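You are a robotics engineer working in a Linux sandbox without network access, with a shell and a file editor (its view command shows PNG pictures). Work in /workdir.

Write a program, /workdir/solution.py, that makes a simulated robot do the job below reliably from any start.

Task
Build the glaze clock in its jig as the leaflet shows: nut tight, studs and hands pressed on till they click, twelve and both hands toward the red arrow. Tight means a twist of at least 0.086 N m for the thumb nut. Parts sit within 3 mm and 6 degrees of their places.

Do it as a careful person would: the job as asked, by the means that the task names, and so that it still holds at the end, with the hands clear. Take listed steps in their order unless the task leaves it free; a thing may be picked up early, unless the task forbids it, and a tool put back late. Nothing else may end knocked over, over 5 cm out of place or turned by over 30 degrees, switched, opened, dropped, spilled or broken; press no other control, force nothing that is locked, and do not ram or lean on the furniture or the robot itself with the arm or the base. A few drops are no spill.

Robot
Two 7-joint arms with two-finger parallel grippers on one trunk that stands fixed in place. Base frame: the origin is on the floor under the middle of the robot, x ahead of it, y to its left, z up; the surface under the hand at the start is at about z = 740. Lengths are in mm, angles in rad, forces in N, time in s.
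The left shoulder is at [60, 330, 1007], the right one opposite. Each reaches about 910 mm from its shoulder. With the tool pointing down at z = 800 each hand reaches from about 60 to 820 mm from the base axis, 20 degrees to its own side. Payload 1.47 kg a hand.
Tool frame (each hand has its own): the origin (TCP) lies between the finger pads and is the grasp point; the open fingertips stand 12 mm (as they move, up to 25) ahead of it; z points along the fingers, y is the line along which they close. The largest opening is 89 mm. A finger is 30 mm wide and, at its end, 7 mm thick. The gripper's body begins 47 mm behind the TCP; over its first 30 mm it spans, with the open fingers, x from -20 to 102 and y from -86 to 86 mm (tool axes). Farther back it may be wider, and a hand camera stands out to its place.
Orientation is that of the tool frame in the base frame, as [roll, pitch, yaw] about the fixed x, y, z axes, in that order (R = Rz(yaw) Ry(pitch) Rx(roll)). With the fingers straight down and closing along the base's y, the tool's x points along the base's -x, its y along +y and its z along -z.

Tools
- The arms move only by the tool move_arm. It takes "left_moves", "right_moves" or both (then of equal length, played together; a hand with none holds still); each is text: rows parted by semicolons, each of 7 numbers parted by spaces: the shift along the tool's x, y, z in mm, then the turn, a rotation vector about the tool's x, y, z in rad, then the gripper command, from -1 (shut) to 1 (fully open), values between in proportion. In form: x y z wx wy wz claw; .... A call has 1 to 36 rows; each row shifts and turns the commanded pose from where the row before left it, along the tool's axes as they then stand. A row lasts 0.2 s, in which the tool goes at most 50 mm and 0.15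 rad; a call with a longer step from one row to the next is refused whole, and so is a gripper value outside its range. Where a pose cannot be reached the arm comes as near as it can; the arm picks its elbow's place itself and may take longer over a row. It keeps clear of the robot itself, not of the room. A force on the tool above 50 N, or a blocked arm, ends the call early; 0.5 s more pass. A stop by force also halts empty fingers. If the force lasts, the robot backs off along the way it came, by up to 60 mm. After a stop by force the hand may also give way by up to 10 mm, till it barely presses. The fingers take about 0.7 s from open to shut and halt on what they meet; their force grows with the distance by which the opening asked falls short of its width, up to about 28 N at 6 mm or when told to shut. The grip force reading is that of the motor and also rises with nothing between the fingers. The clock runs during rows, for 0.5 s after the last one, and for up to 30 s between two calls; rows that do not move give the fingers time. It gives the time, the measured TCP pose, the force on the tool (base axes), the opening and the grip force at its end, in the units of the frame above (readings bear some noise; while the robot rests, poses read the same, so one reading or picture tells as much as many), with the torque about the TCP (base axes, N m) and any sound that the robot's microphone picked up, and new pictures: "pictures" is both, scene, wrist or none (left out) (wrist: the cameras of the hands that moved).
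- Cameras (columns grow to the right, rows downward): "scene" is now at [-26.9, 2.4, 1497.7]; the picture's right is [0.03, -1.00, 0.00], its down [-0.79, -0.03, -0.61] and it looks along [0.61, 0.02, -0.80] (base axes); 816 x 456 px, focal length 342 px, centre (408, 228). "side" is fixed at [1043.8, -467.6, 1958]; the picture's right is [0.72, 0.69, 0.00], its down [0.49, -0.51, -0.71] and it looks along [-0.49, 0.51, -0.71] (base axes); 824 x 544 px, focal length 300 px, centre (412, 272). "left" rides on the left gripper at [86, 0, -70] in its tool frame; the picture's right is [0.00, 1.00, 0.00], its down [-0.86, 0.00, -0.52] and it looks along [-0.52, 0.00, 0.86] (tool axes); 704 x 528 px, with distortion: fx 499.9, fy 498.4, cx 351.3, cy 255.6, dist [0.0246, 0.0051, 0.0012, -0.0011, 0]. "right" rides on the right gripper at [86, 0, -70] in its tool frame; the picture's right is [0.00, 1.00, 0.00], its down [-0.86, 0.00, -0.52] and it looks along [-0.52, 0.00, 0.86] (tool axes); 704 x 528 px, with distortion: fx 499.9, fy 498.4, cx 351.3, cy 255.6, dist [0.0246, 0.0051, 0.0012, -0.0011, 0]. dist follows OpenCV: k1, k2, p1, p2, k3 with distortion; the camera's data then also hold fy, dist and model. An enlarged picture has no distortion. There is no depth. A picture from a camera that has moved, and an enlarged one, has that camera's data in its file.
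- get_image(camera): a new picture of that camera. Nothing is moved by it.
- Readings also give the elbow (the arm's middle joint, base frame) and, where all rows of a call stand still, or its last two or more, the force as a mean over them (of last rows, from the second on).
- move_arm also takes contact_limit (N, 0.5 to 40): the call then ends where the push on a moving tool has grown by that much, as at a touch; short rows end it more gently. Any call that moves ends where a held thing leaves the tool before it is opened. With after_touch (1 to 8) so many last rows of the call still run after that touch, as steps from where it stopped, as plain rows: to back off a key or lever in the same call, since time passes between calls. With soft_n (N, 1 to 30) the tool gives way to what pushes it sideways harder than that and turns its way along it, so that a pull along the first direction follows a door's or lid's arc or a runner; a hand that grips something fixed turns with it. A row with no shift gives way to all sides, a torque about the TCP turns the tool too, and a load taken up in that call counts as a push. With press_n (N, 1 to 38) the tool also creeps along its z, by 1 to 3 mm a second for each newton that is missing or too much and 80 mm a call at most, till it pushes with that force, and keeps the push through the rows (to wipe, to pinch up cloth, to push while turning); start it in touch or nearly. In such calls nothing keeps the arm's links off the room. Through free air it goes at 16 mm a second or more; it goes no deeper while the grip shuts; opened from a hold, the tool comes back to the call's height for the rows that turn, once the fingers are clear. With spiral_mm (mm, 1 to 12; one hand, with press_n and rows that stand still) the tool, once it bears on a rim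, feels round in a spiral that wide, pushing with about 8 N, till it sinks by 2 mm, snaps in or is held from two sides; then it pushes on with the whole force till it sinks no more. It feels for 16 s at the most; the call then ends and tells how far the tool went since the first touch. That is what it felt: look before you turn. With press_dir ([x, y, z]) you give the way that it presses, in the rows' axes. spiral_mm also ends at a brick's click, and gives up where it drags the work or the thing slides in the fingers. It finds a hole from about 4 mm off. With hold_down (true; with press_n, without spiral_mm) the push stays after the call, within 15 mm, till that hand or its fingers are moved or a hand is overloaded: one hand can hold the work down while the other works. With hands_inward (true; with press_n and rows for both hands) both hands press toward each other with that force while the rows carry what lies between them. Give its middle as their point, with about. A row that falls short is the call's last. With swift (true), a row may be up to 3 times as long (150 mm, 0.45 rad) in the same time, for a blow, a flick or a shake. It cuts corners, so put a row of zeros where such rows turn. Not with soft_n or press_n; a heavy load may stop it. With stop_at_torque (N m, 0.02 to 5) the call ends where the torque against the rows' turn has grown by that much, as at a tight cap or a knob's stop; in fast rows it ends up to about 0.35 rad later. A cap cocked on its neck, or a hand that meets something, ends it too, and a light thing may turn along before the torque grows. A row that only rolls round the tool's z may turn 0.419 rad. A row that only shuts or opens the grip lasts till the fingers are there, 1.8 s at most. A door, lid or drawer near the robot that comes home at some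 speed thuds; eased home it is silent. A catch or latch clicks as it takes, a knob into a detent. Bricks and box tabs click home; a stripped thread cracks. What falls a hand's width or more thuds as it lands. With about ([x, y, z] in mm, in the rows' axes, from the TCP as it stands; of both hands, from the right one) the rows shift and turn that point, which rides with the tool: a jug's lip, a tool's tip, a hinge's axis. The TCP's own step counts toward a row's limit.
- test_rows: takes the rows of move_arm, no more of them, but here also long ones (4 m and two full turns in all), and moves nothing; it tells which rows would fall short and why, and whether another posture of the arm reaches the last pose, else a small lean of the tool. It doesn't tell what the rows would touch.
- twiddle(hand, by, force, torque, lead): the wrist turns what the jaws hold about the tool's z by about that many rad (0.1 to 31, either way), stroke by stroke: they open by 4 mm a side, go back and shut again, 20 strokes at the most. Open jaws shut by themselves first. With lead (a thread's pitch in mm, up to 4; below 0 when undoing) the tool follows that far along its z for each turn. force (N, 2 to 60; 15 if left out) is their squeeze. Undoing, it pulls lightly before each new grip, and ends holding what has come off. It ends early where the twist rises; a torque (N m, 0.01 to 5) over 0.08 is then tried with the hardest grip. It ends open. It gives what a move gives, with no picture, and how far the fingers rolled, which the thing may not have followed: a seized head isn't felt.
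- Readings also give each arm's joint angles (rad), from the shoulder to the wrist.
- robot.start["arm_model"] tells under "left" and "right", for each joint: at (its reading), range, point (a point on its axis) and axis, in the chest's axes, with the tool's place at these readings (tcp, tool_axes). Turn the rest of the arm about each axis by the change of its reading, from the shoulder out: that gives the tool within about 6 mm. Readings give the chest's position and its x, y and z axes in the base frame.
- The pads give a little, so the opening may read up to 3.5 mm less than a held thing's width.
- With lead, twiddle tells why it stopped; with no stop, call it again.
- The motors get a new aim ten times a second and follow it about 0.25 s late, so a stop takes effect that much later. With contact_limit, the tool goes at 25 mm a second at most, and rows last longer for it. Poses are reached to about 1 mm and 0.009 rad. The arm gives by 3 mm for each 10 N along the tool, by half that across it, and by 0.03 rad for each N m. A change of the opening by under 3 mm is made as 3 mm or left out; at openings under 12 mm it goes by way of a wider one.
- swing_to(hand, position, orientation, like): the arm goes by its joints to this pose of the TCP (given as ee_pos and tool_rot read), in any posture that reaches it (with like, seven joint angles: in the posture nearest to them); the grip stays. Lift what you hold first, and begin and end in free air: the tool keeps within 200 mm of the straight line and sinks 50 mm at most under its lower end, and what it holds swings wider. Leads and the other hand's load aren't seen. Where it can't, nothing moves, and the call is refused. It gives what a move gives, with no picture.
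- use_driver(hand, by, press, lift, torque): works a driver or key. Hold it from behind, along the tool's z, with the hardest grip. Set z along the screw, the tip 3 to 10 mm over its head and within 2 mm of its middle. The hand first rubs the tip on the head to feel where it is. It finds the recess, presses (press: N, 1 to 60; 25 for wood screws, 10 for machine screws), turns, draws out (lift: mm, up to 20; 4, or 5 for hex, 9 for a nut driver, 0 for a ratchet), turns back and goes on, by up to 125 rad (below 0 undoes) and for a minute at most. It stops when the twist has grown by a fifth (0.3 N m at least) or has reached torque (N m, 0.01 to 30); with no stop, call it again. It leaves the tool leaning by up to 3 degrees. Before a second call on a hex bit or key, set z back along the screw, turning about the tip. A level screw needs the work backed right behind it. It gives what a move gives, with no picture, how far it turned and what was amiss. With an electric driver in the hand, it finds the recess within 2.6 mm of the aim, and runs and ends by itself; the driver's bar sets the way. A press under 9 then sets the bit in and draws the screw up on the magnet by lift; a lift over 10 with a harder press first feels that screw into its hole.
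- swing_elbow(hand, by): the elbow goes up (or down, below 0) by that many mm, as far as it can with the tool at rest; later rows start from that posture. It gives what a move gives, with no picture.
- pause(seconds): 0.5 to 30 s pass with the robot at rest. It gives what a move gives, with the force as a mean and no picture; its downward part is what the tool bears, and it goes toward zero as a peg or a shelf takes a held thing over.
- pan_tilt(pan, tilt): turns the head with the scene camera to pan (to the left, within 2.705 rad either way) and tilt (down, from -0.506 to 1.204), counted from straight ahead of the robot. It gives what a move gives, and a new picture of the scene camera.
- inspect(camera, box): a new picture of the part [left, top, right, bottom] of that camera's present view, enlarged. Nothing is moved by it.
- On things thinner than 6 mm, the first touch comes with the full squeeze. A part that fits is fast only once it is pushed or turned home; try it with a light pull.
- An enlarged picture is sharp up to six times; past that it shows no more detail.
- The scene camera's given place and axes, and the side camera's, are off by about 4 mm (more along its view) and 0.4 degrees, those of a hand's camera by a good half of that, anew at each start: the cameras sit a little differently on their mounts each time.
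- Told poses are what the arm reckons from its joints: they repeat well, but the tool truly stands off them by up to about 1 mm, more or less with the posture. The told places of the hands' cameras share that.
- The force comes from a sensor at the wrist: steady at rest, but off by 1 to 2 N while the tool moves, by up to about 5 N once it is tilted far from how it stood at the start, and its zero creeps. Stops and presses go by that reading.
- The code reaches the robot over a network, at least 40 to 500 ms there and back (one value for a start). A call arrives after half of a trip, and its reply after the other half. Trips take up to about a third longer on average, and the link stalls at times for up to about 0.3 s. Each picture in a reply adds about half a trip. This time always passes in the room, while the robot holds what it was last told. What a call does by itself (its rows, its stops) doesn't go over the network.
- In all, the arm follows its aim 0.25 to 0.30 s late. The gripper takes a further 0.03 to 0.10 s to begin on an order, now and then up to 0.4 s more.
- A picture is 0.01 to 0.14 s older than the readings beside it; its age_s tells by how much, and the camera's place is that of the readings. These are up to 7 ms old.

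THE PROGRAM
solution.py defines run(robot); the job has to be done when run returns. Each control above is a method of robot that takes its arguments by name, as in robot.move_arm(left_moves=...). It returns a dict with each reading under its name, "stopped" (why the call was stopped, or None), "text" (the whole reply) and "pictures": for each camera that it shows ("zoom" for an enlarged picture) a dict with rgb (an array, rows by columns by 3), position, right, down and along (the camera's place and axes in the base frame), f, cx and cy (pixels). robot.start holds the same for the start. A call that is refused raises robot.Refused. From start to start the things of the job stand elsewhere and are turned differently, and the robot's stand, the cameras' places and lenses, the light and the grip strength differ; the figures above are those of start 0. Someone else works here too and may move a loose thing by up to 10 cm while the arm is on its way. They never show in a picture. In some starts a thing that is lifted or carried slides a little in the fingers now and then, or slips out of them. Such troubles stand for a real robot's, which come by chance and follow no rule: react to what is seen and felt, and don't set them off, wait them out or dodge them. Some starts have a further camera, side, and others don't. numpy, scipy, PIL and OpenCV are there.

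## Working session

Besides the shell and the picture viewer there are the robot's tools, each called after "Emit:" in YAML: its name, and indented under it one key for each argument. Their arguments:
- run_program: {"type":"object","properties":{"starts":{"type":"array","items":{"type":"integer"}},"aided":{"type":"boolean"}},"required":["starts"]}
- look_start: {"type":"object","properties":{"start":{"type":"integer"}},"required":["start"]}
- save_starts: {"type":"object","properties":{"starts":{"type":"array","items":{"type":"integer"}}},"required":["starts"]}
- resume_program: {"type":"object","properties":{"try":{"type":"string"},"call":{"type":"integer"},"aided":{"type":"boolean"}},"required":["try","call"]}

Start 0 reads:
time_s: 0.0
left_ee_pos: [467.3, 207.1, 986.9]
left_tool_rot: [-3.141, 0.0, 3.14]
left_ft_force: [0.0, 0.0, 0.0]
left_wrist_torque: [0.0, 0.0, 0.0]
left_width: 89.0
left_grip_force: 0.0
left_joint angles: [1.428, -0.333, -1.026, 2.147, -0.305, 1.189, -2.599]
left_elbow: [95.0, 406.0, 1293.1]
right_ee_pos: [603.0, -254.3, 986.3]
right_tool_rot: [3.141, 0.0, 3.141]
right_ft_force: [0.0, 0.0, 0.0]
right_wrist_torque: [0.0, 0.0, 0.0]
right_width: 89.0
right_grip_force: 0.1
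right_joint angles: [-0.894, 0.744, 1.445, 1.62, -0.744, 1.449, -2.525]
right_elbow: [227.9, -455.8, 1218.0]
chest position: [-0.0, -0.3, 1007.0]
chest axes: [[1.0, -0.0004, 0.0], [0.0004, 1.0, 0.0], [0.0, 0.0, 1.0]]
head pan, tilt: [0.033, 0.92]
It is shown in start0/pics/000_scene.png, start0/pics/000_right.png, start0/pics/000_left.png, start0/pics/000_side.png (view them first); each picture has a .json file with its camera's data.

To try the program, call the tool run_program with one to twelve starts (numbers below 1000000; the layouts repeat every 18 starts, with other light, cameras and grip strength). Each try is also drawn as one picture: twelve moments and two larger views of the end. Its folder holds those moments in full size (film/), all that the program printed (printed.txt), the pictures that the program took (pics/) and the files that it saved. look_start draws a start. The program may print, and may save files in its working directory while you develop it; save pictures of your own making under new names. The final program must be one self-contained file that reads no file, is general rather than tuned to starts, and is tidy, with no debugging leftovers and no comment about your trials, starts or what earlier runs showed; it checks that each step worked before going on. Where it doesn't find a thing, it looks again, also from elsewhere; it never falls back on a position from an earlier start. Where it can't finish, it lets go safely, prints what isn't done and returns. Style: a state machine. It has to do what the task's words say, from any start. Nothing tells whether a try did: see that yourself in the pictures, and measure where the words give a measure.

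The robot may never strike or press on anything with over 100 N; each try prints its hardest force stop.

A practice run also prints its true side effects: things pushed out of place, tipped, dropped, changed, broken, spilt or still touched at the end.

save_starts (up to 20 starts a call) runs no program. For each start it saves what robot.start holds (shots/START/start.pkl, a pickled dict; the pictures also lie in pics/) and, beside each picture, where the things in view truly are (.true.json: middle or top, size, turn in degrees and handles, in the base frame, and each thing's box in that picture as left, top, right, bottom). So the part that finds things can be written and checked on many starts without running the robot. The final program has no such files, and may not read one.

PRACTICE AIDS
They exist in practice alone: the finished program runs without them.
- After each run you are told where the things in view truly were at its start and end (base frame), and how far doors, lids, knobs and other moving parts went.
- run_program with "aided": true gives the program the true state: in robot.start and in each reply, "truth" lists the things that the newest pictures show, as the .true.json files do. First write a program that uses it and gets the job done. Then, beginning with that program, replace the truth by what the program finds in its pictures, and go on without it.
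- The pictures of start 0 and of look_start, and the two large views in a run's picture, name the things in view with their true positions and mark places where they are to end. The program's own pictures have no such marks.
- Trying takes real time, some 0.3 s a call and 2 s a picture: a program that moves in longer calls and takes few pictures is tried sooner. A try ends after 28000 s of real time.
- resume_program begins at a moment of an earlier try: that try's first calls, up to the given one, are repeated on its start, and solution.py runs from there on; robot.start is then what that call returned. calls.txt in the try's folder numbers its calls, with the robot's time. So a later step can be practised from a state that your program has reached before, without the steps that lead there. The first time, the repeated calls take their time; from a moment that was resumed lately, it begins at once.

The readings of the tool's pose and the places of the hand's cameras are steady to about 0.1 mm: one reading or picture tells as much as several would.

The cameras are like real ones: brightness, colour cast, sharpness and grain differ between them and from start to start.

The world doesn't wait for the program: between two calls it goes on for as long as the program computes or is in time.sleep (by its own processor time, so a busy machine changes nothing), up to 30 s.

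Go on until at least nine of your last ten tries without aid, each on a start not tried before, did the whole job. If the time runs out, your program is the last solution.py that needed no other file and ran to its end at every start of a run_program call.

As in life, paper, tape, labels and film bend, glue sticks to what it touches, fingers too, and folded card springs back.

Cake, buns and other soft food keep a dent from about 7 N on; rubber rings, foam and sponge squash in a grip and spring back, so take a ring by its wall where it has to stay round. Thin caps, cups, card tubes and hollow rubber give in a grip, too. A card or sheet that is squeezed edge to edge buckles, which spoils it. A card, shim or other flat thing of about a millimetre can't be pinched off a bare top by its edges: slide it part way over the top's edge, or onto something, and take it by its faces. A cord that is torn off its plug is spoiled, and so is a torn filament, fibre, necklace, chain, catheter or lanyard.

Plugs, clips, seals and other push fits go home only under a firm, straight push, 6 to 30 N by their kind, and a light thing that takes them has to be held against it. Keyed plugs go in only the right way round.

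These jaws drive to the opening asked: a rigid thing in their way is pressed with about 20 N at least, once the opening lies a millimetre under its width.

```bash
cd /workdir; ls -laR . | head -60; cat start0/pics/*.json; nproc; free -g; python3 -c "import cv2, scipy, numpy; print(cv2.__version__, scipy.__version__, numpy.__version__)"
```

```text
.:
total 16
drwxr-xr-x  4 agent agent 4096 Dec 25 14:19 .
drwxr-xr-x 22 root  root  4096 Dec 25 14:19 ..
drwxr-xr-x  2 agent agent 4096 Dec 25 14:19 pics
drwxr-xr-x  3 agent agent 4096 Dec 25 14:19 start0

./pics:
total 8
drwxr-xr-x 2 agent agent 4096 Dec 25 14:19 .
drwxr-xr-x 4 agent agent 4096 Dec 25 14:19 ..

./start0:
total 12
drwxr-xr-x 3 agent agent 4096 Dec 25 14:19 .
drwxr-xr-x 4 agent agent 4096 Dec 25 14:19 ..
drwxr-xr-x 2 agent agent 4096 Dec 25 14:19 pics

./start0/pics:
total 2220
drwxr-xr-x 2 agent agent   4096 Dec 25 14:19 .
drwxr-xr-x 3 agent agent   4096 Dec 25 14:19 ..
-rw-r--r-- 1 agent agent    271 Jan  1  1970 000_left.json
-rw-r--r-- 1 agent agent 508475 Jan  1  1970 000_left.png
-rw-r--r-- 1 agent agent    273 Jan  1  1970 000_right.json
-rw-r--r-- 1 agent agent 501872 Jan  1  1970 000_right.png
-rw-r--r-- 1 agent agent    193 Jan  1  1970 000_scene.json
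-rw-r--r-- 1 agent agent 517695 Jan  1  1970 000_scene.png
-rw-r--r-- 1 agent agent    195 Jan  1  1970 000_side.json
-rw-r--r-- 1 agent agent 708937 Jan  1  1970 000_side.png
{"position": [381.7, 207.6, 1057.7], "right": [0.0022, 1.0, -0.001], "down": [0.8556, -0.0013, 0.5177], "along": [0.5177, -0.002, -0.8556], "f": 499.9, "cx": 351.3, "cy": 255.6, "fy": 498.4, "dist": [0.0246, 0.0051, 0.0012, -0.0011, 0], "model": "radial", "age_s": 0.118}{"position": [517.4, -254.3, 1056.3], "right": [0.0003, 1.0, -0.0013], "down": [0.8555, 0.0004, 0.5178], "along": [0.5178, -0.0012, -0.8555], "f": 499.9, "cx": 351.3, "cy": 255.6, "fy": 498.4, "dist": [0.0246, 0.0051, 0.0012, -0.0011, 0], "model": "radial", "age_s": 0.107}{"position": [-26.9, 2.4, 1497.7], "right": [0.0321, -0.9995, 0.0], "down": [-0.7946, -0.0255, -0.6066], "along": [0.6063, 0.0195, -0.795], "f": 341.5, "cx": 408.0, "cy": 228.0, "age_s": 0.126}{"position": [1043.8, -467.6, 1958.0], "right": [0.7247, 0.6891, 0.0], "down": [0.4879, -0.5131, -0.7061], "along": [-0.4866, 0.5117, -0.7081], "f": 300.1, "cx": 412.0, "cy": 272.0, "age_s": 0.1}2
               total        used        free      shared  buff/cache   available
Mem:               3           0           3           0           0           3
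Swap:              0           0           0
4.12.0 1.16.1 2.3.5
```

View /workdir/start0/pics/000_scene.png

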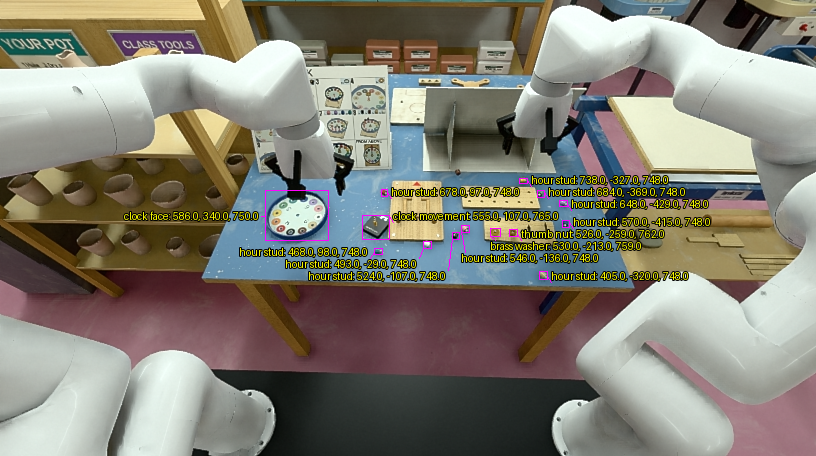

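View /workdir/start0/pics/000_right.png

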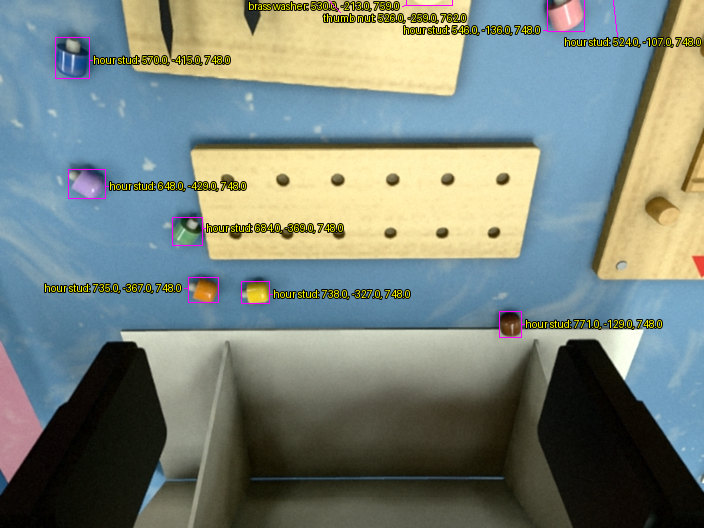

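View /workdir/start0/pics/000_left.png

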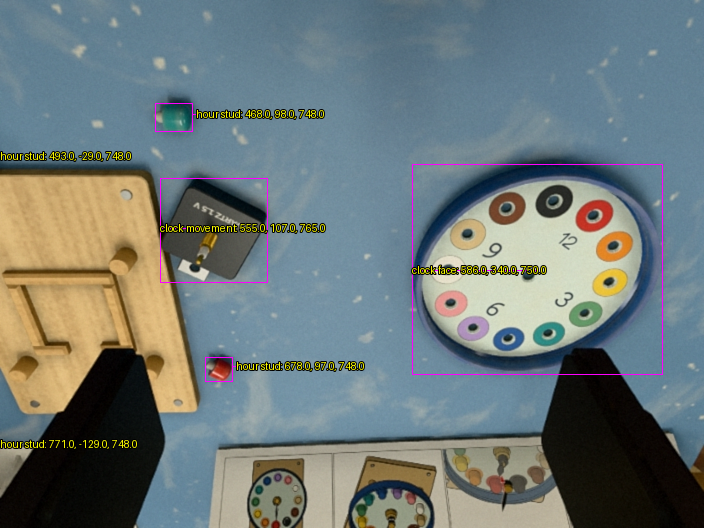

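View /workdir/start0/pics/000_side.png

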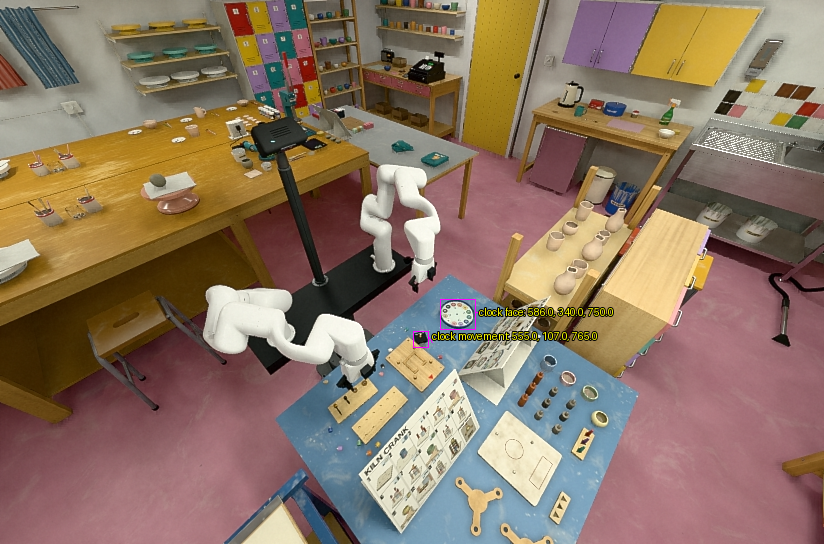

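Emit:
save_starts:
  starts: [0,1,2,3,4,5,6,7,8,9,10,11,12,13,14,15,16,17]

```text
shots/0: start.pkl, pics/000_scene.true.json, pics/000_right.true.json, pics/000_left.true.json, pics/000_side.true.json
shots/1: start.pkl, pics/000_scene.true.json, pics/000_right.true.json, pics/000_left.true.json, pics/000_side.true.json
shots/2: start.pkl, pics/000_scene.true.json, pics/000_right.true.json, pics/000_left.true.json, pics/000_side.true.json
shots/3: start.pkl, pics/000_scene.true.json, pics/000_right.true.json, pics/000_left.true.json, pics/000_side.true.json
shots/4: start.pkl, pics/000_scene.true.json, pics/000_right.true.json, pics/000_left.true.json, pics/000_side.true.json
shots/5: start.pkl, pics/000_scene.true.json, pics/000_right.true.json, pics/000_left.true.json, pics/000_side.true.json
shots/6: start.pkl, pics/000_scene.true.json, pics/000_right.true.json, pics/000_left.true.json, pics/000_side.true.json
shots/7: start.pkl, pics/000_scene.true.json, pics/000_right.true.json, pics/000_left.true.json, pics/000_side.true.json
shots/8: start.pkl, pics/000_scene.true.json, pics/000_right.true.json, pics/000_left.true.json, pics/000_side.true.json
shots/9: start.pkl, pics/000_scene.true.json, pics/000_right.true.json, pics/000_left.true.json, pics/000_side.true.json
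shots/10: start.pkl, pics/000_scene.true.json, pics/000_right.true.json, pics/000_left.true.json, pics/000_side.true.json
shots/11: start.pkl, pics/000_scene.true.json, pics/000_right.true.json, pics/000_left.true.json, pics/000_side.true.json
shots/12: start.pkl, pics/000_scene.true.json, pics/000_right.true.json, pics/000_left.true.json, pics/000_side.true.json
shots/13: start.pkl, pics/000_scene.true.json, pics/000_right.true.json, pics/000_left.true.json, pics/000_side.true.json
shots/14: start.pkl, pics/000_scene.true.json, pics/000_right.true.json, pics/000_left.true.json, pics/000_side.true.json
shots/15: start.pkl, pics/000_scene.true.json, pics/000_right.true.json, pics/000_left.true.json, pics/000_side.true.json
shots/16: start.pkl, pics/000_scene.true.json, pics/000_right.true.json, pics/000_left.true.json, pics/000_side.true.json
shots/17: start.pkl, pics/000_scene.true.json, pics/000_right.true.json, pics/000_left.true.json, pics/000_side.true.json
```

```bash
cd /workdir; ls -la shots/0 shots/0/pics; cat shots/0/pics/000_scene.true.json; echo; python3 -c "
import pickle
s=pickle.load(open('shots/0/start.pkl','rb'))
for k,v in s.items():
    if k=='pictures':
        for c,p in v.items(): print(c,{kk:(vv if kk!='rgb' else vv.shape) for kk,vv in p.items()})
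    else: print(k,':',v)
"
```

```text
shots/0:
total 4600
drwxr-xr-x  3 agent agent    4096 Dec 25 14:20 .
drwxr-xr-x 20 agent agent    4096 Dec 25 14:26 ..
drwxr-xr-x  2 agent agent    4096 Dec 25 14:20 pics
-rw-r--r--  1 agent agent 4696621 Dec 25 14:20 start.pkl

shots/0/pics:
total 2304
drwxr-xr-x 2 agent agent   4096 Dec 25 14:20 .
drwxr-xr-x 3 agent agent   4096 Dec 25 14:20 ..
-rw-r--r-- 1 agent agent    271 Jan  1  1970 000_left.json
-rw-r--r-- 1 agent agent 532108 Jan  1  1970 000_left.png
-rw-r--r-- 1 agent agent   2452 Jan  1  1970 000_left.true.json
-rw-r--r-- 1 agent agent    273 Jan  1  1970 000_right.json
-rw-r--r-- 1 agent agent 518101 Jan  1  1970 000_right.png
-rw-r--r-- 1 agent agent   2561 Jan  1  1970 000_right.true.json
-rw-r--r-- 1 agent agent    193 Jan  1  1970 000_scene.json
-rw-r--r-- 1 agent agent 522810 Jan  1  1970 000_scene.png
-rw-r--r-- 1 agent agent   2686 Jan  1  1970 000_scene.true.json
-rw-r--r-- 1 agent agent    195 Jan  1  1970 000_side.json
-rw-r--r-- 1 agent agent 739567 Jan  1  1970 000_side.png
-rw-r--r-- 1 agent agent   2338 Jan  1  1970 000_side.true.json
{"time_s": 0.0, "things": [{"name": "clock movement", "centre": [555.0, 107.0, 765.0], "size": [56.0, 74.0, 50.0], "yaw": -121.0, "tilt": 0, "foot_top_z": [740.0, 790.0], "box": [362, 215, 389, 239]}, {"name": "clock face", "centre": [586.0, 340.0, 750.0], "size": [172.0, 172.0, 20.0], "yaw": 55.0, "tilt": 0, "foot_top_z": [740.0, 760.0], "box": [265, 190, 328, 240]}, {"name": "brass washer", "centre": [530.0, -213.0, 759.0], "size": [24.0, 24.0, 2.0], "yaw": -95.0, "tilt": 0, "foot_top_z": [758.0, 760.0], "box": [490, 228, 500, 236]}, {"name": "thumb nut", "centre": [526.0, -259.0, 762.0], "size": [19.0, 19.0, 8.0], "yaw": -95.0, "tilt": 0, "foot_top_z": [758.0, 766.0], "box":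 [509, 229, 517, 236]}, {"name": "hour stud", "centre": [678.0, 97.0, 748.0], "size": [16.0, 16.0, 20.0], "yaw": -52.0, "tilt": 92, "foot_top_z": [738.0, 757.0], "box": [381, 189, 387, 196]}, {"name": "hour stud", "centre": [735.0, -367.0, 748.0], "size": [16.0, 16.0, 20.0], "yaw": -39.0, "tilt": 92, "foot_top_z": [738.0, 757.0]}, {"name": "hour stud", "centre": [738.0, -327.0, 748.0], "size": [16.0, 16.0, 20.0], "yaw": -161.0, "tilt": 92, "foot_top_z": [738.0, 757.0], "box": [519, 178, 527, 183]}, {"name": "hour stud", "centre": [684.0, -369.0, 748.0], "size": [16.0, 16.0, 20.0], "yaw": -144.0, "tilt": 92, "foot_top_z": [738.0, 757.0], "box": [537, 190, 544, 197]}, {"name": "hour stud", "centre": [468.0, 98.0, 748.0], "size": [16.0, 16.0, 20.0], "yaw": -19.0, "tilt": 92, "foot_top_z": [738.0, 757.0], "box": [374, 248, 382, 254]}, {"name": "hour stud", "centre": [570.0, -415.0, 748.0], "size": [16.0, 16.0, 20.0], "yaw": 82.0, "tilt": 92, "foot_top_z": [738.0, 757.0], "box": [562, 220, 569, 227]}, {"name": "hour stud", "centre": [648.0, -429.0, 748.0], "size": [16.0, 16.0, 20.0], "yaw": -56.0, "tilt": 92, "foot_top_z": [738.0, 757.0], "box": [559, 200, 567, 206]}, {"name": "hour stud", "centre": [546.0, -136.0, 748.0], "size": [16.0, 16.0, 20.0], "yaw": -74.0, "tilt": 92, "foot_top_z": [738.0, 757.0], "box": [461, 225, 469, 232]}, {"name": "hour stud", "centre": [493.0, -29.0, 748.0], "size": [16.0, 16.0, 20.0], "yaw": 150.0, "tilt": 92, "foot_top_z": [736.0, 759.0], "box": [423, 241, 431, 248]}, {"name": "hour stud", "centre": [405.0, -320.0, 748.0], "size": [16.0, 16.0, 20.0], "yaw": 147.0, "tilt": 92, "foot_top_z": [738.0, 757.0], "box": [539, 271, 547, 279]}, {"name": "hour stud", "centre": [771.0, -129.0, 748.0], "size": [16.0, 16.0, 20.0], "yaw": 87.0, "tilt": 92, "foot_top_z":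 [738.0, 757.0]}, {"name": "hour stud", "centre": [524.0, -107.0, 748.0], "size": [16.0, 16.0, 20.0], "yaw": 59.0, "tilt": 92, "foot_top_z": [737.0, 759.0], "box": [452, 232, 459, 239]}]}
stopped : None
text : time_s: 0.0
left_ee_pos: [467.3, 207.1, 986.9]
left_tool_rot: [-3.141, 0.0, 3.14]
left_ft_force: [0.0, 0.0, 0.0]
left_wrist_torque: [0.0, 0.0, 0.0]
left_width: 89.0
left_grip_force: 0.0
left_joint angles: [1.428, -0.333, -1.026, 2.147, -0.305, 1.189, -2.599]
left_elbow: [95.0, 406.0, 1293.1]
right_ee_pos: [603.0, -254.3, 986.3]
right_tool_rot: [3.141, 0.0, 3.141]
right_ft_force: [0.0, 0.0, 0.0]
right_wrist_torque: [0.0, 0.0, 0.0]
right_width: 89.0
right_grip_force: 0.1
right_joint angles: [-0.894, 0.744, 1.445, 1.62, -0.744, 1.449, -2.525]
right_elbow: [227.9, -455.8, 1218.0]
chest position: [-0.0, -0.3, 1007.0]
chest axes: [[1.0, -0.0004, 0.0], [0.0004, 1.0, 0.0], [0.0, 0.0, 1.0]]
head pan, tilt: [0.033, 0.92]
time_s : 0.0
left_ee_pos : [467.3, 207.1, 986.9]
left_tool_rot : [-3.141, 0.0, 3.14]
left_ft_force : [0.0, 0.0, 0.0]
left_wrist_torque : [0.0, 0.0, 0.0]
left_width : 89.0
left_grip_force : 0.0
left_joint angles : [1.428, -0.333, -1.026, 2.147, -0.305, 1.189, -2.599]
left_elbow : [95.0, 406.0, 1293.1]
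right_ee_pos : [603.0, -254.3, 986.3]
right_tool_rot : [3.141, 0.0, 3.141]
right_ft_force : [0.0, 0.0, 0.0]
right_wrist_torque : [0.0, 0.0, 0.0]
right_width : 89.0
right_grip_force : 0.1
right_joint angles : [-0.894, 0.744, 1.445, 1.62, -0.744, 1.449, -2.525]
right_elbow : [227.9, -455.8, 1218.0]
chest position : [-0.0, -0.3, 1007.0]
chest axes : [[1.0, -0.0004, 0.0], [0.0004, 1.0, 0.0], [0.0, 0.0, 1.0]]
head pan, tilt : [0.033, 0.92]
scene {'position': array([ -26.9,    2.4, 1497.7]), 'right': array([ 0.0321, -0.9995,  0.    ]), 'down': array([-0.7946, -0.0255, -0.6066]), 'along': array([ 0.6063,  0.0195, -0.795 ]), 'f': 341.5, 'cx': 408.0, 'cy': 228.0, 'age_s': 0.126, 'rgb': (456, 816, 3)}
right {'position': array([ 517.4, -254.3, 1056.3]), 'right': array([ 3.0e-04,  1.0e+00, -1.3e-03]), 'down': array([8.555e-01, 4.000e-04, 5.178e-01]), 'along': array([ 0.5178, -0.0012, -0.8555]), 'f': 499.9, 'cx': 351.3, 'cy': 255.6, 'fy': 498.4, 'dist': array([ 0.0246,  0.0051,  0.0012, -0.0011,  0.    ]), 'model': 'radial', 'age_s': 0.107, 'rgb': (528, 704, 3)}
left {'position': array([ 381.7,  207.6, 1057.7]), 'right': array([ 0.0022,  1.    , -0.001 ]), 'down': array([ 0.8556, -0.0013,  0.5177]), 'along': array([ 0.5177, -0.002 , -0.8556]), 'f': 499.9, 'cx': 351.3, 'cy': 255.6, 'fy': 498.4, 'dist': array([ 0.0246,  0.0051,  0.0012, -0.0011,  0.    ]), 'model': 'radial', 'age_s': 0.118, 'rgb': (528, 704, 3)}
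side {'position': array([1043.8, -467.6, 1958. ]), 'right': array([0.7247, 0.6891, 0.    ]), 'down': array([ 0.4879, -0.5131, -0.7061]), 'along': array([-0.4866,  0.5117, -0.7081]), 'f': 300.1, 'cx': 412.0, 'cy': 272.0, 'age_s': 0.1, 'rgb': (544, 824, 3)}
arm_model : {'left': {'at': [1.42838, -0.33249, -1.02643, 2.14658, -0.30578, 1.18822, -2.59862], 'range': [[-3.05433, 3.05433], [-2.02458, 2.05949], [-3.05433, 3.05433], [-0.05236, 3.15905], [-3.05433, 3.05433], [-1.65806, 3.10669], [-3.05433, 3.05433]], 'point': [[60.0, 330.0, 0.0], [60.0, 330.0, 0.0], [46.4, 424.7, 276.9], [94.5, 405.6, 285.8], [402.1, 246.7, 226.7], [402.1, 246.7, 226.7], [467.1, 207.4, 129.8]], 'axis': [[0.0, 0.0, -1.0], [0.9899, 0.142, 0.0], [0.0463, -0.3231, -0.9452], [0.3978, 0.8739, -0.2793], [-0.7938, 0.4805, 0.3728], [0.5178, 0.8555, 0.0], [-0.0004, 0.0002, 1.0]], 'slides': [False, False, False, False, False, False, False], 'tcp': [467.2, 207.3, -20.0], 'tool_axes': [[-1.0, 0.0014, -0.0004], [0.0014, 1.0, -0.0002], [0.0004, -0.0002, -1.0]]}, 'right': {'at': [-0.89431, 0.74316, 1.44426, 1.62036, -0.74334, 1.44862, -2.52532], 'range': [[-3.05433, 3.05433], [-2.02458, 2.05949], [-3.05433, 3.05433], [-0.05236, 3.15905], [-3.05433, 3.05433], [-1.65806, 3.10669], [-3.05433, 3.05433]], 'point': [[60.0, -330.0, 0.0], [60.0, -330.0, 0.0], [184.1, -484.6, 215.7], [227.8, -455.8, 211.3], [541.1, -297.9, 226.2], [541.1, -297.9, 226.2], [603.1, -254.0, 129.2]], 'axis': [[0.0, 0.0, 1.0], [0.7797, 0.6261, 0.0], [0.4236, -0.5276, 0.7363], [-0.3589, 0.6486, 0.6712], [0.8097, 0.5741, -0.1218], [-0.5785, 0.8157, -0.0006], [0.0004, -0.0004, -1.0]], 'slides': [False, False, False, False, False, False, False], 'tcp': [603.2, -254.0, -20.6], 'tool_axes': [[-1.0, -0.0006, -0.0004], [-0.0006, 1.0, -0.0004], [0.0004, -0.0004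, -1.0]]}}
```

```bash
cd /workdir; for i in $(seq 0 17); do python3 - <<E
import json,glob
allt={}
for f in glob.glob('shots/$i/pics/*.true.json'):
    for t in json.load(open(f))['things']:
        allt[(t['name'],tuple(t['centre']))]=t
import pickle
s=pickle.load(open('shots/$i/start.pkl','rb'))
print('== start $i', s['left_ee_pos'], s['right_ee_pos'], s['head pan, tilt'], list(s['pictures']), s['chest position'])
for (n,c),t in sorted(allt.items()):
    print('  ',n,c,t['size'],t['yaw'],t['tilt'],t['foot_top_z'],{k:v for k,v in t.items() if k not in('name','centre','size','yaw','tilt','foot_top_z','box')})
E
done | head -150
```

```text
== start 0 [467.3, 207.1, 986.9] [603.0, -254.3, 986.3] [0.033, 0.92] ['scene', 'right', 'left', 'side'] [-0.0, -0.3, 1007.0]
   brass washer (530.0, -213.0, 759.0) [24.0, 24.0, 2.0] -95.0 0 [758.0, 760.0] {}
   clock face (586.0, 340.0, 750.0) [172.0, 172.0, 20.0] 55.0 0 [740.0, 760.0] {}
   clock movement (555.0, 107.0, 765.0) [56.0, 74.0, 50.0] -121.0 0 [740.0, 790.0] {}
   hour stud (405.0, -320.0, 748.0) [16.0, 16.0, 20.0] 147.0 92 [738.0, 757.0] {}
   hour stud (468.0, 98.0, 748.0) [16.0, 16.0, 20.0] -19.0 92 [738.0, 757.0] {}
   hour stud (493.0, -29.0, 748.0) [16.0, 16.0, 20.0] 150.0 92 [736.0, 759.0] {}
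   hour stud (524.0, -107.0, 748.0) [16.0, 16.0, 20.0] 59.0 92 [737.0, 759.0] {}
   hour stud (546.0, -136.0, 748.0) [16.0, 16.0, 20.0] -74.0 92 [738.0, 757.0] {}
   hour stud (570.0, -415.0, 748.0) [16.0, 16.0, 20.0] 82.0 92 [738.0, 757.0] {}
   hour stud (648.0, -429.0, 748.0) [16.0, 16.0, 20.0] -56.0 92 [738.0, 757.0] {}
   hour stud (678.0, 97.0, 748.0) [16.0, 16.0, 20.0] -52.0 92 [738.0, 757.0] {}
   hour stud (684.0, -369.0, 748.0) [16.0, 16.0, 20.0] -144.0 92 [738.0, 757.0] {}
   hour stud (735.0, -367.0, 748.0) [16.0, 16.0, 20.0] -39.0 92 [738.0, 757.0] {}
   hour stud (738.0, -327.0, 748.0) [16.0, 16.0, 20.0] -161.0 92 [738.0, 757.0] {}
   hour stud (771.0, -129.0, 748.0) [16.0, 16.0, 20.0] 87.0 92 [738.0, 757.0] {}
   thumb nut (526.0, -259.0, 762.0) [19.0, 19.0, 8.0] -95.0 0 [758.0, 766.0] {}
== start 1 [569.7, 344.4, 1014.7] [448.7, -113.6, 1054.3] [-0.01, 0.901] ['scene', 'right', 'left', 'side'] [0.1, 0.0, 1007.0]
   brass washer (575.0, -73.0, 759.0) [24.0, 24.0, 2.0] -92.0 0 [758.0, 760.0] {}
   clock face (699.0, 441.0, 750.0) [172.0, 172.0, 20.0] -73.0 0 [740.0, 760.0] {}
   clock movement (508.0, 308.0, 765.0) [56.0, 74.0, 50.0] -69.0 0 [740.0, 790.0] {}
   hour stud (512.0, 60.0, 748.0) [16.0, 16.0, 20.0] -96.0 92 [738.0, 757.0] {}
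   hour stud (522.0, -97.0, 748.0) [16.0, 16.0, 20.0] -45.0 92 [738.0, 757.0] {}
   hour stud (592.0, -35.0, 748.0) [16.0, 16.0, 20.0] -36.0 92 [738.0, 757.0] {}
   hour stud (623.0, 193.0, 751.0) [16.0, 16.0, 20.0] -69.0 143 [736.0, 765.0] {}
   hour stud (640.0, -258.0, 748.0) [16.0, 16.0, 20.0] 96.0 92 [738.0, 757.0] {}
   hour stud (675.0, 0.0, 748.0) [16.0, 16.0, 20.0] 47.0 92 [738.0, 757.0] {}
   hour stud (692.0, -300.0, 748.0) [16.0, 16.0, 20.0] 14.0 92 [738.0, 757.0] {}
   hour stud (721.0, -362.0, 748.0) [16.0, 16.0, 20.0] -49.0 92 [738.0, 757.0] {}
   hour stud (759.0, -295.0, 748.0) [16.0, 16.0, 20.0] -82.0 92 [738.0, 757.0] {}
   hour stud (792.0, 102.0, 748.0) [16.0, 16.0, 20.0] 50.0 92 [736.0, 759.0] {}
   hour stud (811.0, -116.0, 748.0) [16.0, 16.0, 20.0] 131.0 92 [738.0, 757.0] {}
   hour stud (814.0, 95.0, 748.0) [16.0, 16.0, 20.0] -164.0 92 [738.0, 757.0] {}
   thumb nut (573.0, -119.0, 762.0) [19.0, 19.0, 8.0] -92.0 0 [758.0, 766.0] {}
== start 2 [485.0, 92.4, 1066.8] [407.2, -221.1, 1077.7] [0.091, 1.028] ['scene', 'right', 'left', 'side'] [-0.1, 0.2, 1006.8]
   brass washer (353.0, -102.0, 759.0) [24.0, 24.0, 2.0] -92.0 0 [758.0, 760.0] {}
   clock face (506.0, 310.0, 750.0) [172.0, 172.0, 20.0] 7.0 0 [740.0, 760.0] {}
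   clock movement (328.0, 127.0, 765.0) [56.0, 74.0, 50.0] -12.0 0 [740.0, 790.0] {}
   hour stud (303.0, -156.0, 748.0) [16.0, 16.0, 20.0] -15.0 92 [738.0, 757.0] {}
   hour stud (306.0, -183.0, 748.0) [16.0, 16.0, 20.0] 39.0 92 [738.0, 757.0] {}
   hour stud (306.0, -80.0, 748.0) [16.0, 16.0, 20.0] 91.0 92 [738.0, 757.0] {}
   hour stud (307.0, -371.0, 748.0) [16.0, 16.0, 20.0] -86.0 92 [738.0, 757.0] {}
   hour stud (307.0, 34.0, 748.0) [16.0, 16.0, 20.0] -110.0 92 [738.0, 757.0] {}
   hour stud (321.0, -38.0, 748.0) [16.0, 16.0, 20.0] 4.0 92 [738.0, 757.0] {}
   hour stud (439.0, -71.0, 748.0) [16.0, 16.0, 20.0] 27.0 92 [738.0, 757.0] {}
   hour stud (473.0, -37.0, 748.0) [16.0, 16.0, 20.0] 60.0 92 [736.0, 759.0] {}
   hour stud (567.0, -234.0, 748.0) [16.0, 16.0, 20.0] -124.0 92 [738.0, 757.0] {}
   hour stud (567.0, -78.0, 748.0) [16.0, 16.0, 20.0] -141.0 92 [738.0, 757.0] {}
   hour stud (583.0, 50.0, 750.0) [16.0, 16.0, 20.0] 22.0 122 [737.0, 764.0] {}
   hour stud (620.0, -294.0, 748.0) [16.0, 16.0, 20.0] 94.0 92 [738.0, 757.0] {}
   thumb nut (351.0, -148.0, 762.0) [19.0, 19.0, 8.0] -92.0 0 [758.0, 766.0] {}
== start 3 [460.3, 54.3, 990.9] [512.9, -350.6, 999.6] [-0.044, 0.965] ['scene', 'right', 'left', 'side'] [0.0, -0.0, 1007.1]
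   brass washer (475.0, -176.0, 759.0) [24.0, 24.0, 2.0] -90.0 0 [758.0, 760.0] {}
   clock face (582.0, 185.0, 750.0) [172.0, 172.0, 20.0] -99.0 0 [740.0, 760.0] {}
   clock movement (395.0, 215.0, 765.0) [56.0, 74.0, 50.0] 12.0 0 [740.0, 790.0] {}
   hour stud (350.0, -374.0, 748.0) [16.0, 16.0, 20.0] 147.0 92 [738.0, 757.0] {}
   hour stud (372.0, -106.0, 748.0) [16.0, 16.0, 20.0] -29.0 92 [737.0, 759.0] {}
   hour stud (385.0, -179.0, 748.0) [16.0, 16.0, 20.0] 17.0 92 [737.0, 759.0] {}
   hour stud (417.0, -364.0, 748.0) [16.0, 16.0, 20.0] -26.0 92 [738.0, 757.0] {}
   hour stud (433.0, -124.0, 748.0) [16.0, 16.0, 20.0] 137.0 92 [738.0, 757.0] {}
   hour stud (488.0, -110.0, 748.0) [16.0, 16.0, 20.0] 24.0 92 [738.0, 757.0] {}
   hour stud (555.0, -208.0, 748.0) [16.0, 16.0, 20.0] -145.0 92 [737.0, 759.0] {}
   hour stud (563.0, -379.0, 748.0) [16.0, 16.0, 20.0] 60.0 92 [738.0, 757.0] {}
   hour stud (617.0, -452.0, 748.0) [16.0, 16.0, 20.0] 44.0 92 [738.0, 757.0] {}
   hour stud (660.0, -429.0, 748.0) [16.0, 16.0, 20.0] -28.0 92 [738.0, 757.0] {}
   hour stud (697.0, -3.0, 748.0) [16.0, 16.0, 20.0] 139.0 92 [738.0, 757.0] {}
   hour stud (722.0, -252.0, 748.0) [16.0, 16.0, 20.0] 106.0 92 [737.0, 758.0] {}
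   thumb nut (475.0, -222.0, 762.0) [19.0, 19.0, 8.0] -90.0 0 [758.0, 766.0] {}
== start 4 [375.8, 110.6, 1076.0] [530.3, -243.6, 993.8] [0.157, 0.901] ['scene', 'right', 'left', 'side'] [0.0, -0.1, 1007.1]
   brass washer (561.0, -94.0, 759.0) [24.0, 24.0, 2.0] -90.0 0 [758.0, 760.0] {}
   clock face (591.0, 429.0, 750.0) [172.0, 172.0, 20.0] -152.0 0 [740.0, 760.0] {}
   clock movement (503.0, 33.0, 765.0) [56.0, 74.0, 50.0] 4.0 0 [740.0, 790.0] {}
   hour stud (445.0, -109.0, 748.0) [16.0, 16.0, 20.0] -112.0 92 [738.0, 757.0] {}
   hour stud (494.0, -59.0, 748.0) [16.0, 16.0, 20.0] -63.0 92 [738.0, 757.0] {}
   hour stud (602.0, 227.0, 748.0) [16.0, 16.0, 20.0] 162.0 92 [738.0, 757.0] {}
   hour stud (606.0, -278.0, 748.0) [16.0, 16.0, 20.0] 110.0 92 [738.0, 757.0] {}
   hour stud (625.0, -3.0, 748.0) [16.0, 16.0, 20.0] 58.0 92 [738.0, 757.0] {}
   hour stud (664.0, -87.0, 750.0) [16.0, 16.0, 20.0] 163.0 114 [737.0, 763.0] {}
   hour stud (672.0, -340.0, 748.0) [16.0, 16.0, 20.0] 45.0 92 [738.0, 757.0] {}
   hour stud (708.0, -2.0, 748.0) [16.0, 16.0, 20.0] 11.0 92 [738.0, 757.0] {}
   hour stud (768.0, -54.0, 748.0) [16.0, 16.0, 20.0] -152.0 92 [738.0, 757.0] {}
   hour stud (785.0, -172.0, 748.0) [16.0, 16.0, 20.0] -155.0 92 [738.0, 757.0] {}
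   hour stud (794.0, 45.0, 748.0) [16.0, 16.0, 20.0] -123.0 92 [737.0, 759.0] {}
   hour stud (818.0, -217.0, 748.0) [16.0, 16.0, 20.0] 91.0 92 [738.0, 757.0] {}
   thumb nut (561.0, -140.0, 762.0) [19.0, 19.0, 8.0] -90.0 0 [758.0, 766.0] {}
== start 5 [457.7, 69.1, 990.7] [438.0, -276.0, 1015.8] [-0.075, 0.908] ['scene', 'right', 'left', 'side'] [0.2, -0.0, 1006.9]
   brass washer (525.0, -226.0, 759.0) [24.0, 24.0, 2.0] -90.0 0 [758.0, 760.0] {}
   clock face (613.0, 150.0, 750.0) [172.0, 172.0, 20.0] -175.0 0 [740.0, 760.0] {}
   clock movement (450.0, -47.0, 765.0) [56.0, 74.0, 50.0] -120.0 0 [740.0, 790.0] {}
   hour stud (437.0, 40.0, 748.0) [16.0, 16.0, 20.0] 162.0 92 [738.0, 757.0] {}
   hour stud (447.0, -99.0, 748.0) [16.0, 16.0, 20.0] 64.0 92 [738.0, 757.0] {}
   hour stud (450.0, -232.0, 748.0) [16.0, 16.0, 20.0] 99.0 92 [738.0, 757.0] {}
   hour stud (454.0, -263.0, 748.0) [16.0, 16.0, 20.0] -23.0 92 [737.0, 759.0] {}
   hour stud (459.0, -319.0, 748.0) [16.0, 16.0, 20.0] -26.0 92 [738.0, 757.0] {}
   hour stud (467.0, -204.0, 748.0) [16.0, 16.0, 20.0] 31.0 92 [736.0, 759.0] {}
   hour stud (551.0, -418.0, 748.0) [16.0, 16.0, 20.0] 97.0 92 [738.0, 757.0] {}
   hour stud (606.0, -281.0, 748.0) [16.0, 16.0, 20.0] 82.0 92 [738.0, 757.0] {}
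   hour stud (614.0, -149.0, 748.0) [16.0, 16.0, 20.0] 154.0 92 [738.0, 757.0] {}
   hour stud (622.0, -454.0, 748.0) [16.0, 16.0, 20.0] -109.0 92 [738.0, 757.0] {}
   hour stud (725.0, -178.0, 748.0) [16.0, 16.0, 20.0] -158.0 92 [738.0, 757.0] {}
   hour stud (737.0, -66.0, 748.0) [16.0, 16.0, 20.0] 175.0 92 [736.0, 759.0] {}
   thumb nut (525.0, -272.0, 762.0) [19.0, 19.0, 8.0] -90.0 0 [758.0, 766.0] {}
== start 6 [363.3, 147.1, 1088.7] [439.0, -144.9, 1019.5] [-0.028, 1.026] ['scene', 'right', 'left', 'side'] [-0.1, -0.2, 1007.1]
   brass washer (389.0, -135.0, 759.0) [24.0, 24.0, 2.0] -88.0 0 [758.0, 760.0] {}
   clock face (453.0, 262.0, 750.0) [172.0, 172.0, 20.0] -178.0 0 [740.0, 760.0] {}
   clock movement (301.0, 191.0, 765.0) [56.0, 74.0, 50.0] 142.0 0 [740.0, 790.0] {}
   hour stud (246.0, -99.0, 748.0) [16.0, 16.0, 20.0] 82.0 92 [738.0, 757.0] {}
   hour stud (282.0, 53.0, 748.0) [16.0, 16.0, 20.0] 162.0 92 [738.0, 757.0] {}
   hour stud (305.0, -25.0, 748.0) [16.0, 16.0, 20.0] 41.0 92 [738.0, 757.0] {}
   hour stud (328.0, 67.0, 749.0) [16.0, 16.0, 20.0] 163.0 45 [734.0, 764.0] {}
   hour stud (344.0, -199.0, 748.0) [16.0, 16.0, 20.0] -45.0 92 [738.0, 757.0] {}
   hour stud (358.0, -125.0, 748.0) [16.0, 16.0, 20.0] 46.0 92 [738.0, 757.0] {}
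   hour stud (403.0, -82.0, 748.0) [16.0, 16.0, 20.0] -31.0 92 [737.0, 759.0] {}
   hour stud (441.0, -371.0, 748.0) [16.0, 16.0, 20.0] -167.0 92 [738.0, 757.0] {}
   hour stud (533.0, -333.0, 748.0) [16.0, 16.0, 20.0] -90.0 92 [738.0, 757.0] {}
   hour stud (560.0, -396.0, 748.0) [16.0, 16.0, 20.0] 14.0 92 [738.0, 757.0] {}
   hour stud (572.0, -43.0, 748.0) [16.0, 16.0, 20.0] -67.0 92 [737.0, 759.0] {}
   hour stud (624.0, 43.0, 748.0) [16.0, 16.0, 20.0] -53.0 92 [738.0, 757.0] {}
   thumb nut (390.0, -181.0, 762.0) [19.0, 19.0, 8.0] -88.0 0 [758.0, 766.0] {}
== start 7 [406.3, 221.5, 1091.1] [437.3, -150.7, 1038.6] [-0.063, 0.979] ['scene', 'right', 'left', 'side'] [0.1, -0.1, 1007.0]
   brass washer (398.0, -156.0, 759.0) [24.0, 24.0, 2.0] -90.0 0 [758.0, 760.0] {}
   clock face (569.0, 314.0, 750.0) [172.0, 172.0, 20.0] -2.0 0 [740.0, 760.0] {}
   clock movement (419.0, 205.0, 765.0) [56.0, 74.0, 50.0] -30.0 0 [740.0, 790.0] {}
   hour stud (311.0, 143.0, 748.0) [16.0, 16.0, 20.0] 97.0 92 [738.0, 757.0] {}
   hour stud (348.0, -93.0, 748.0) [16.0, 16.0, 20.0] -71.0 92 [738.0, 757.0] {}
   hour stud (349.0, -216.0, 748.0) [16.0, 16.0, 20.0] 41.0 92 [738.0, 757.0] {}
   hour stud (353.0, -320.0, 748.0) [16.0, 16.0, 20.0] 20.0 92 [738.0, 757.0] {}
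   hour stud (366.0, 9.0, 748.0) [16.0, 16.0, 20.0] 10.0 92 [738.0, 757.0] {}
   hour stud (383.0, 119.0, 748.0) [16.0, 16.0, 20.0] 171.0 92 [738.0, 757.0] {}
   hour stud (410.0, -120.0, 748.0) [16.0, 16.0, 20.0] 140.0 92 [736.0, 759.0] {}
   hour stud (421.0, -35.0, 749.0) [16.0, 16.0, 20.0] -115.0 109 [736.0, 763.0] {}
   hour stud (462.0, -55.0, 748.0) [16.0, 16.0, 20.0] -137.0 92 [738.0, 757.0] {}
   hour stud (592.0, -35.0, 750.0) [16.0, 16.0, 20.0] 97.0 166 [738.0, 763.0] {}
   hour stud (646.0, -364.0, 748.0) [16.0, 16.0, 20.0] -36.0 92 [738.0, 757.0] {}
   hour stud (649.0, -59.0, 748.0) [16.0, 16.0, 20.0] -6.0 92 [738.0, 757.0] {}
   thumb nut (398.0, -202.0, 762.0) [19.0, 19.0, 8.0] -90.0 0 [758.0, 766.0] {}
== start 8 [430.5, 169.7, 1013.2] [417.0, -202.4, 1059.1] [-0.012, 0.904] ['scene', 'right', 'left', 'side'] [-0.0, -0.0, 1007.2]
   brass washer (541.0, -61.0, 759.0) [24.0, 24.0, 2.0] -88.0 0 [758.0, 760.0] {}
   clock face (668.0, 399.0, 750.0) [172.0, 172.0, 20.0] -155.0 0 [740.0, 760.0] {}
   clock movement (498.0, 242.0, 765.0) [56.0, 74.0, 50.0] -23.0 0 [740.0, 790.0] {}
   hour stud (447.0, -122.0, 748.0) [16.0, 16.0, 20.0] 89.0 92 [738.0, 757.0] {}
   hour stud (496.0, -46.0, 748.0) [16.0, 16.0, 20.0] -2.0 92 [738.0, 757.0] {}
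   hour stud (508.0, 38.0, 748.0) [16.0, 16.0, 20.0] 8.0 92 [738.0, 757.0] {}
   hour stud (521.0, -352.0, 748.0) [16.0, 16.0, 20.0] 133.0 92 [738.0, 757.0] {}
   hour stud (585.0, -21.0, 748.0) [16.0, 16.0, 20.0] 146.0 92 [738.0, 757.0] {}
   hour stud (617.0, -62.0, 748.0) [16.0, 16.0, 20.0] 111.0 92 [737.0, 759.0] {}
   hour stud (624.0, -140.0, 750.0) [16.0, 16.0, 20.0] 157.0 180 [740.0, 761.0] {}
   hour stud (717.0, -327.0, 748.0) [16.0, 16.0, 20.0] -35.0 92 [738.0, 757.0] {}
   hour stud (777.0, -250.0, 748.0) [16.0, 16.0, 20.0] -45.0 92 [737.0, 759.0] {}
   hour stud (783.0, -127.0, 748.0) [16.0, 16.0, 20.0] -107.0 92 [737.0, 759.0] {}Exception ignored on flushing sys.stdout:
BrokenPipeError: [Errno 32] Broken pipe
Exception ignored on flushing sys.stdout:
BrokenPipeError: [Errno 32] Broken pipe
Exception ignored on flushing sys.stdout:
BrokenPipeError: [Errno 32] Broken pipe
Exception ignored on flushing sys.stdout:
BrokenPipeError: [Errno 32] Broken pipe
Exception ignored on flushing sys.stdout:
BrokenPipeError: [Errno 32] Broken pipe
Exception ignored on flushing sys.stdout:
BrokenPipeError: [Errno 32] Broken pipe
Exception ignored on flushing sys.stdout:
BrokenPipeError: [Errno 32] Broken pipe
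Exception ignored on flushing sys.stdout:
BrokenPipeError: [Errno 32] Broken pipe
Exception ignored on flushing sys.stdout:
BrokenPipeError: [Errno 32] Broken pipe
```

```bash
cd /workdir; mkdir -p view; python3 - <<E
from PIL import Image
for k in range(3):
    W=Image.new('RGB',(816*2,456*3))
    for j in range(6):
        i=k*6+j
        W.paste(Image.open(f'shots/{i}/pics/000_scene.png'),((j%2)*816,(j//2)*456))
    W.save(f'view/scenes{k}.png')
E
```

```text
(no output)
```

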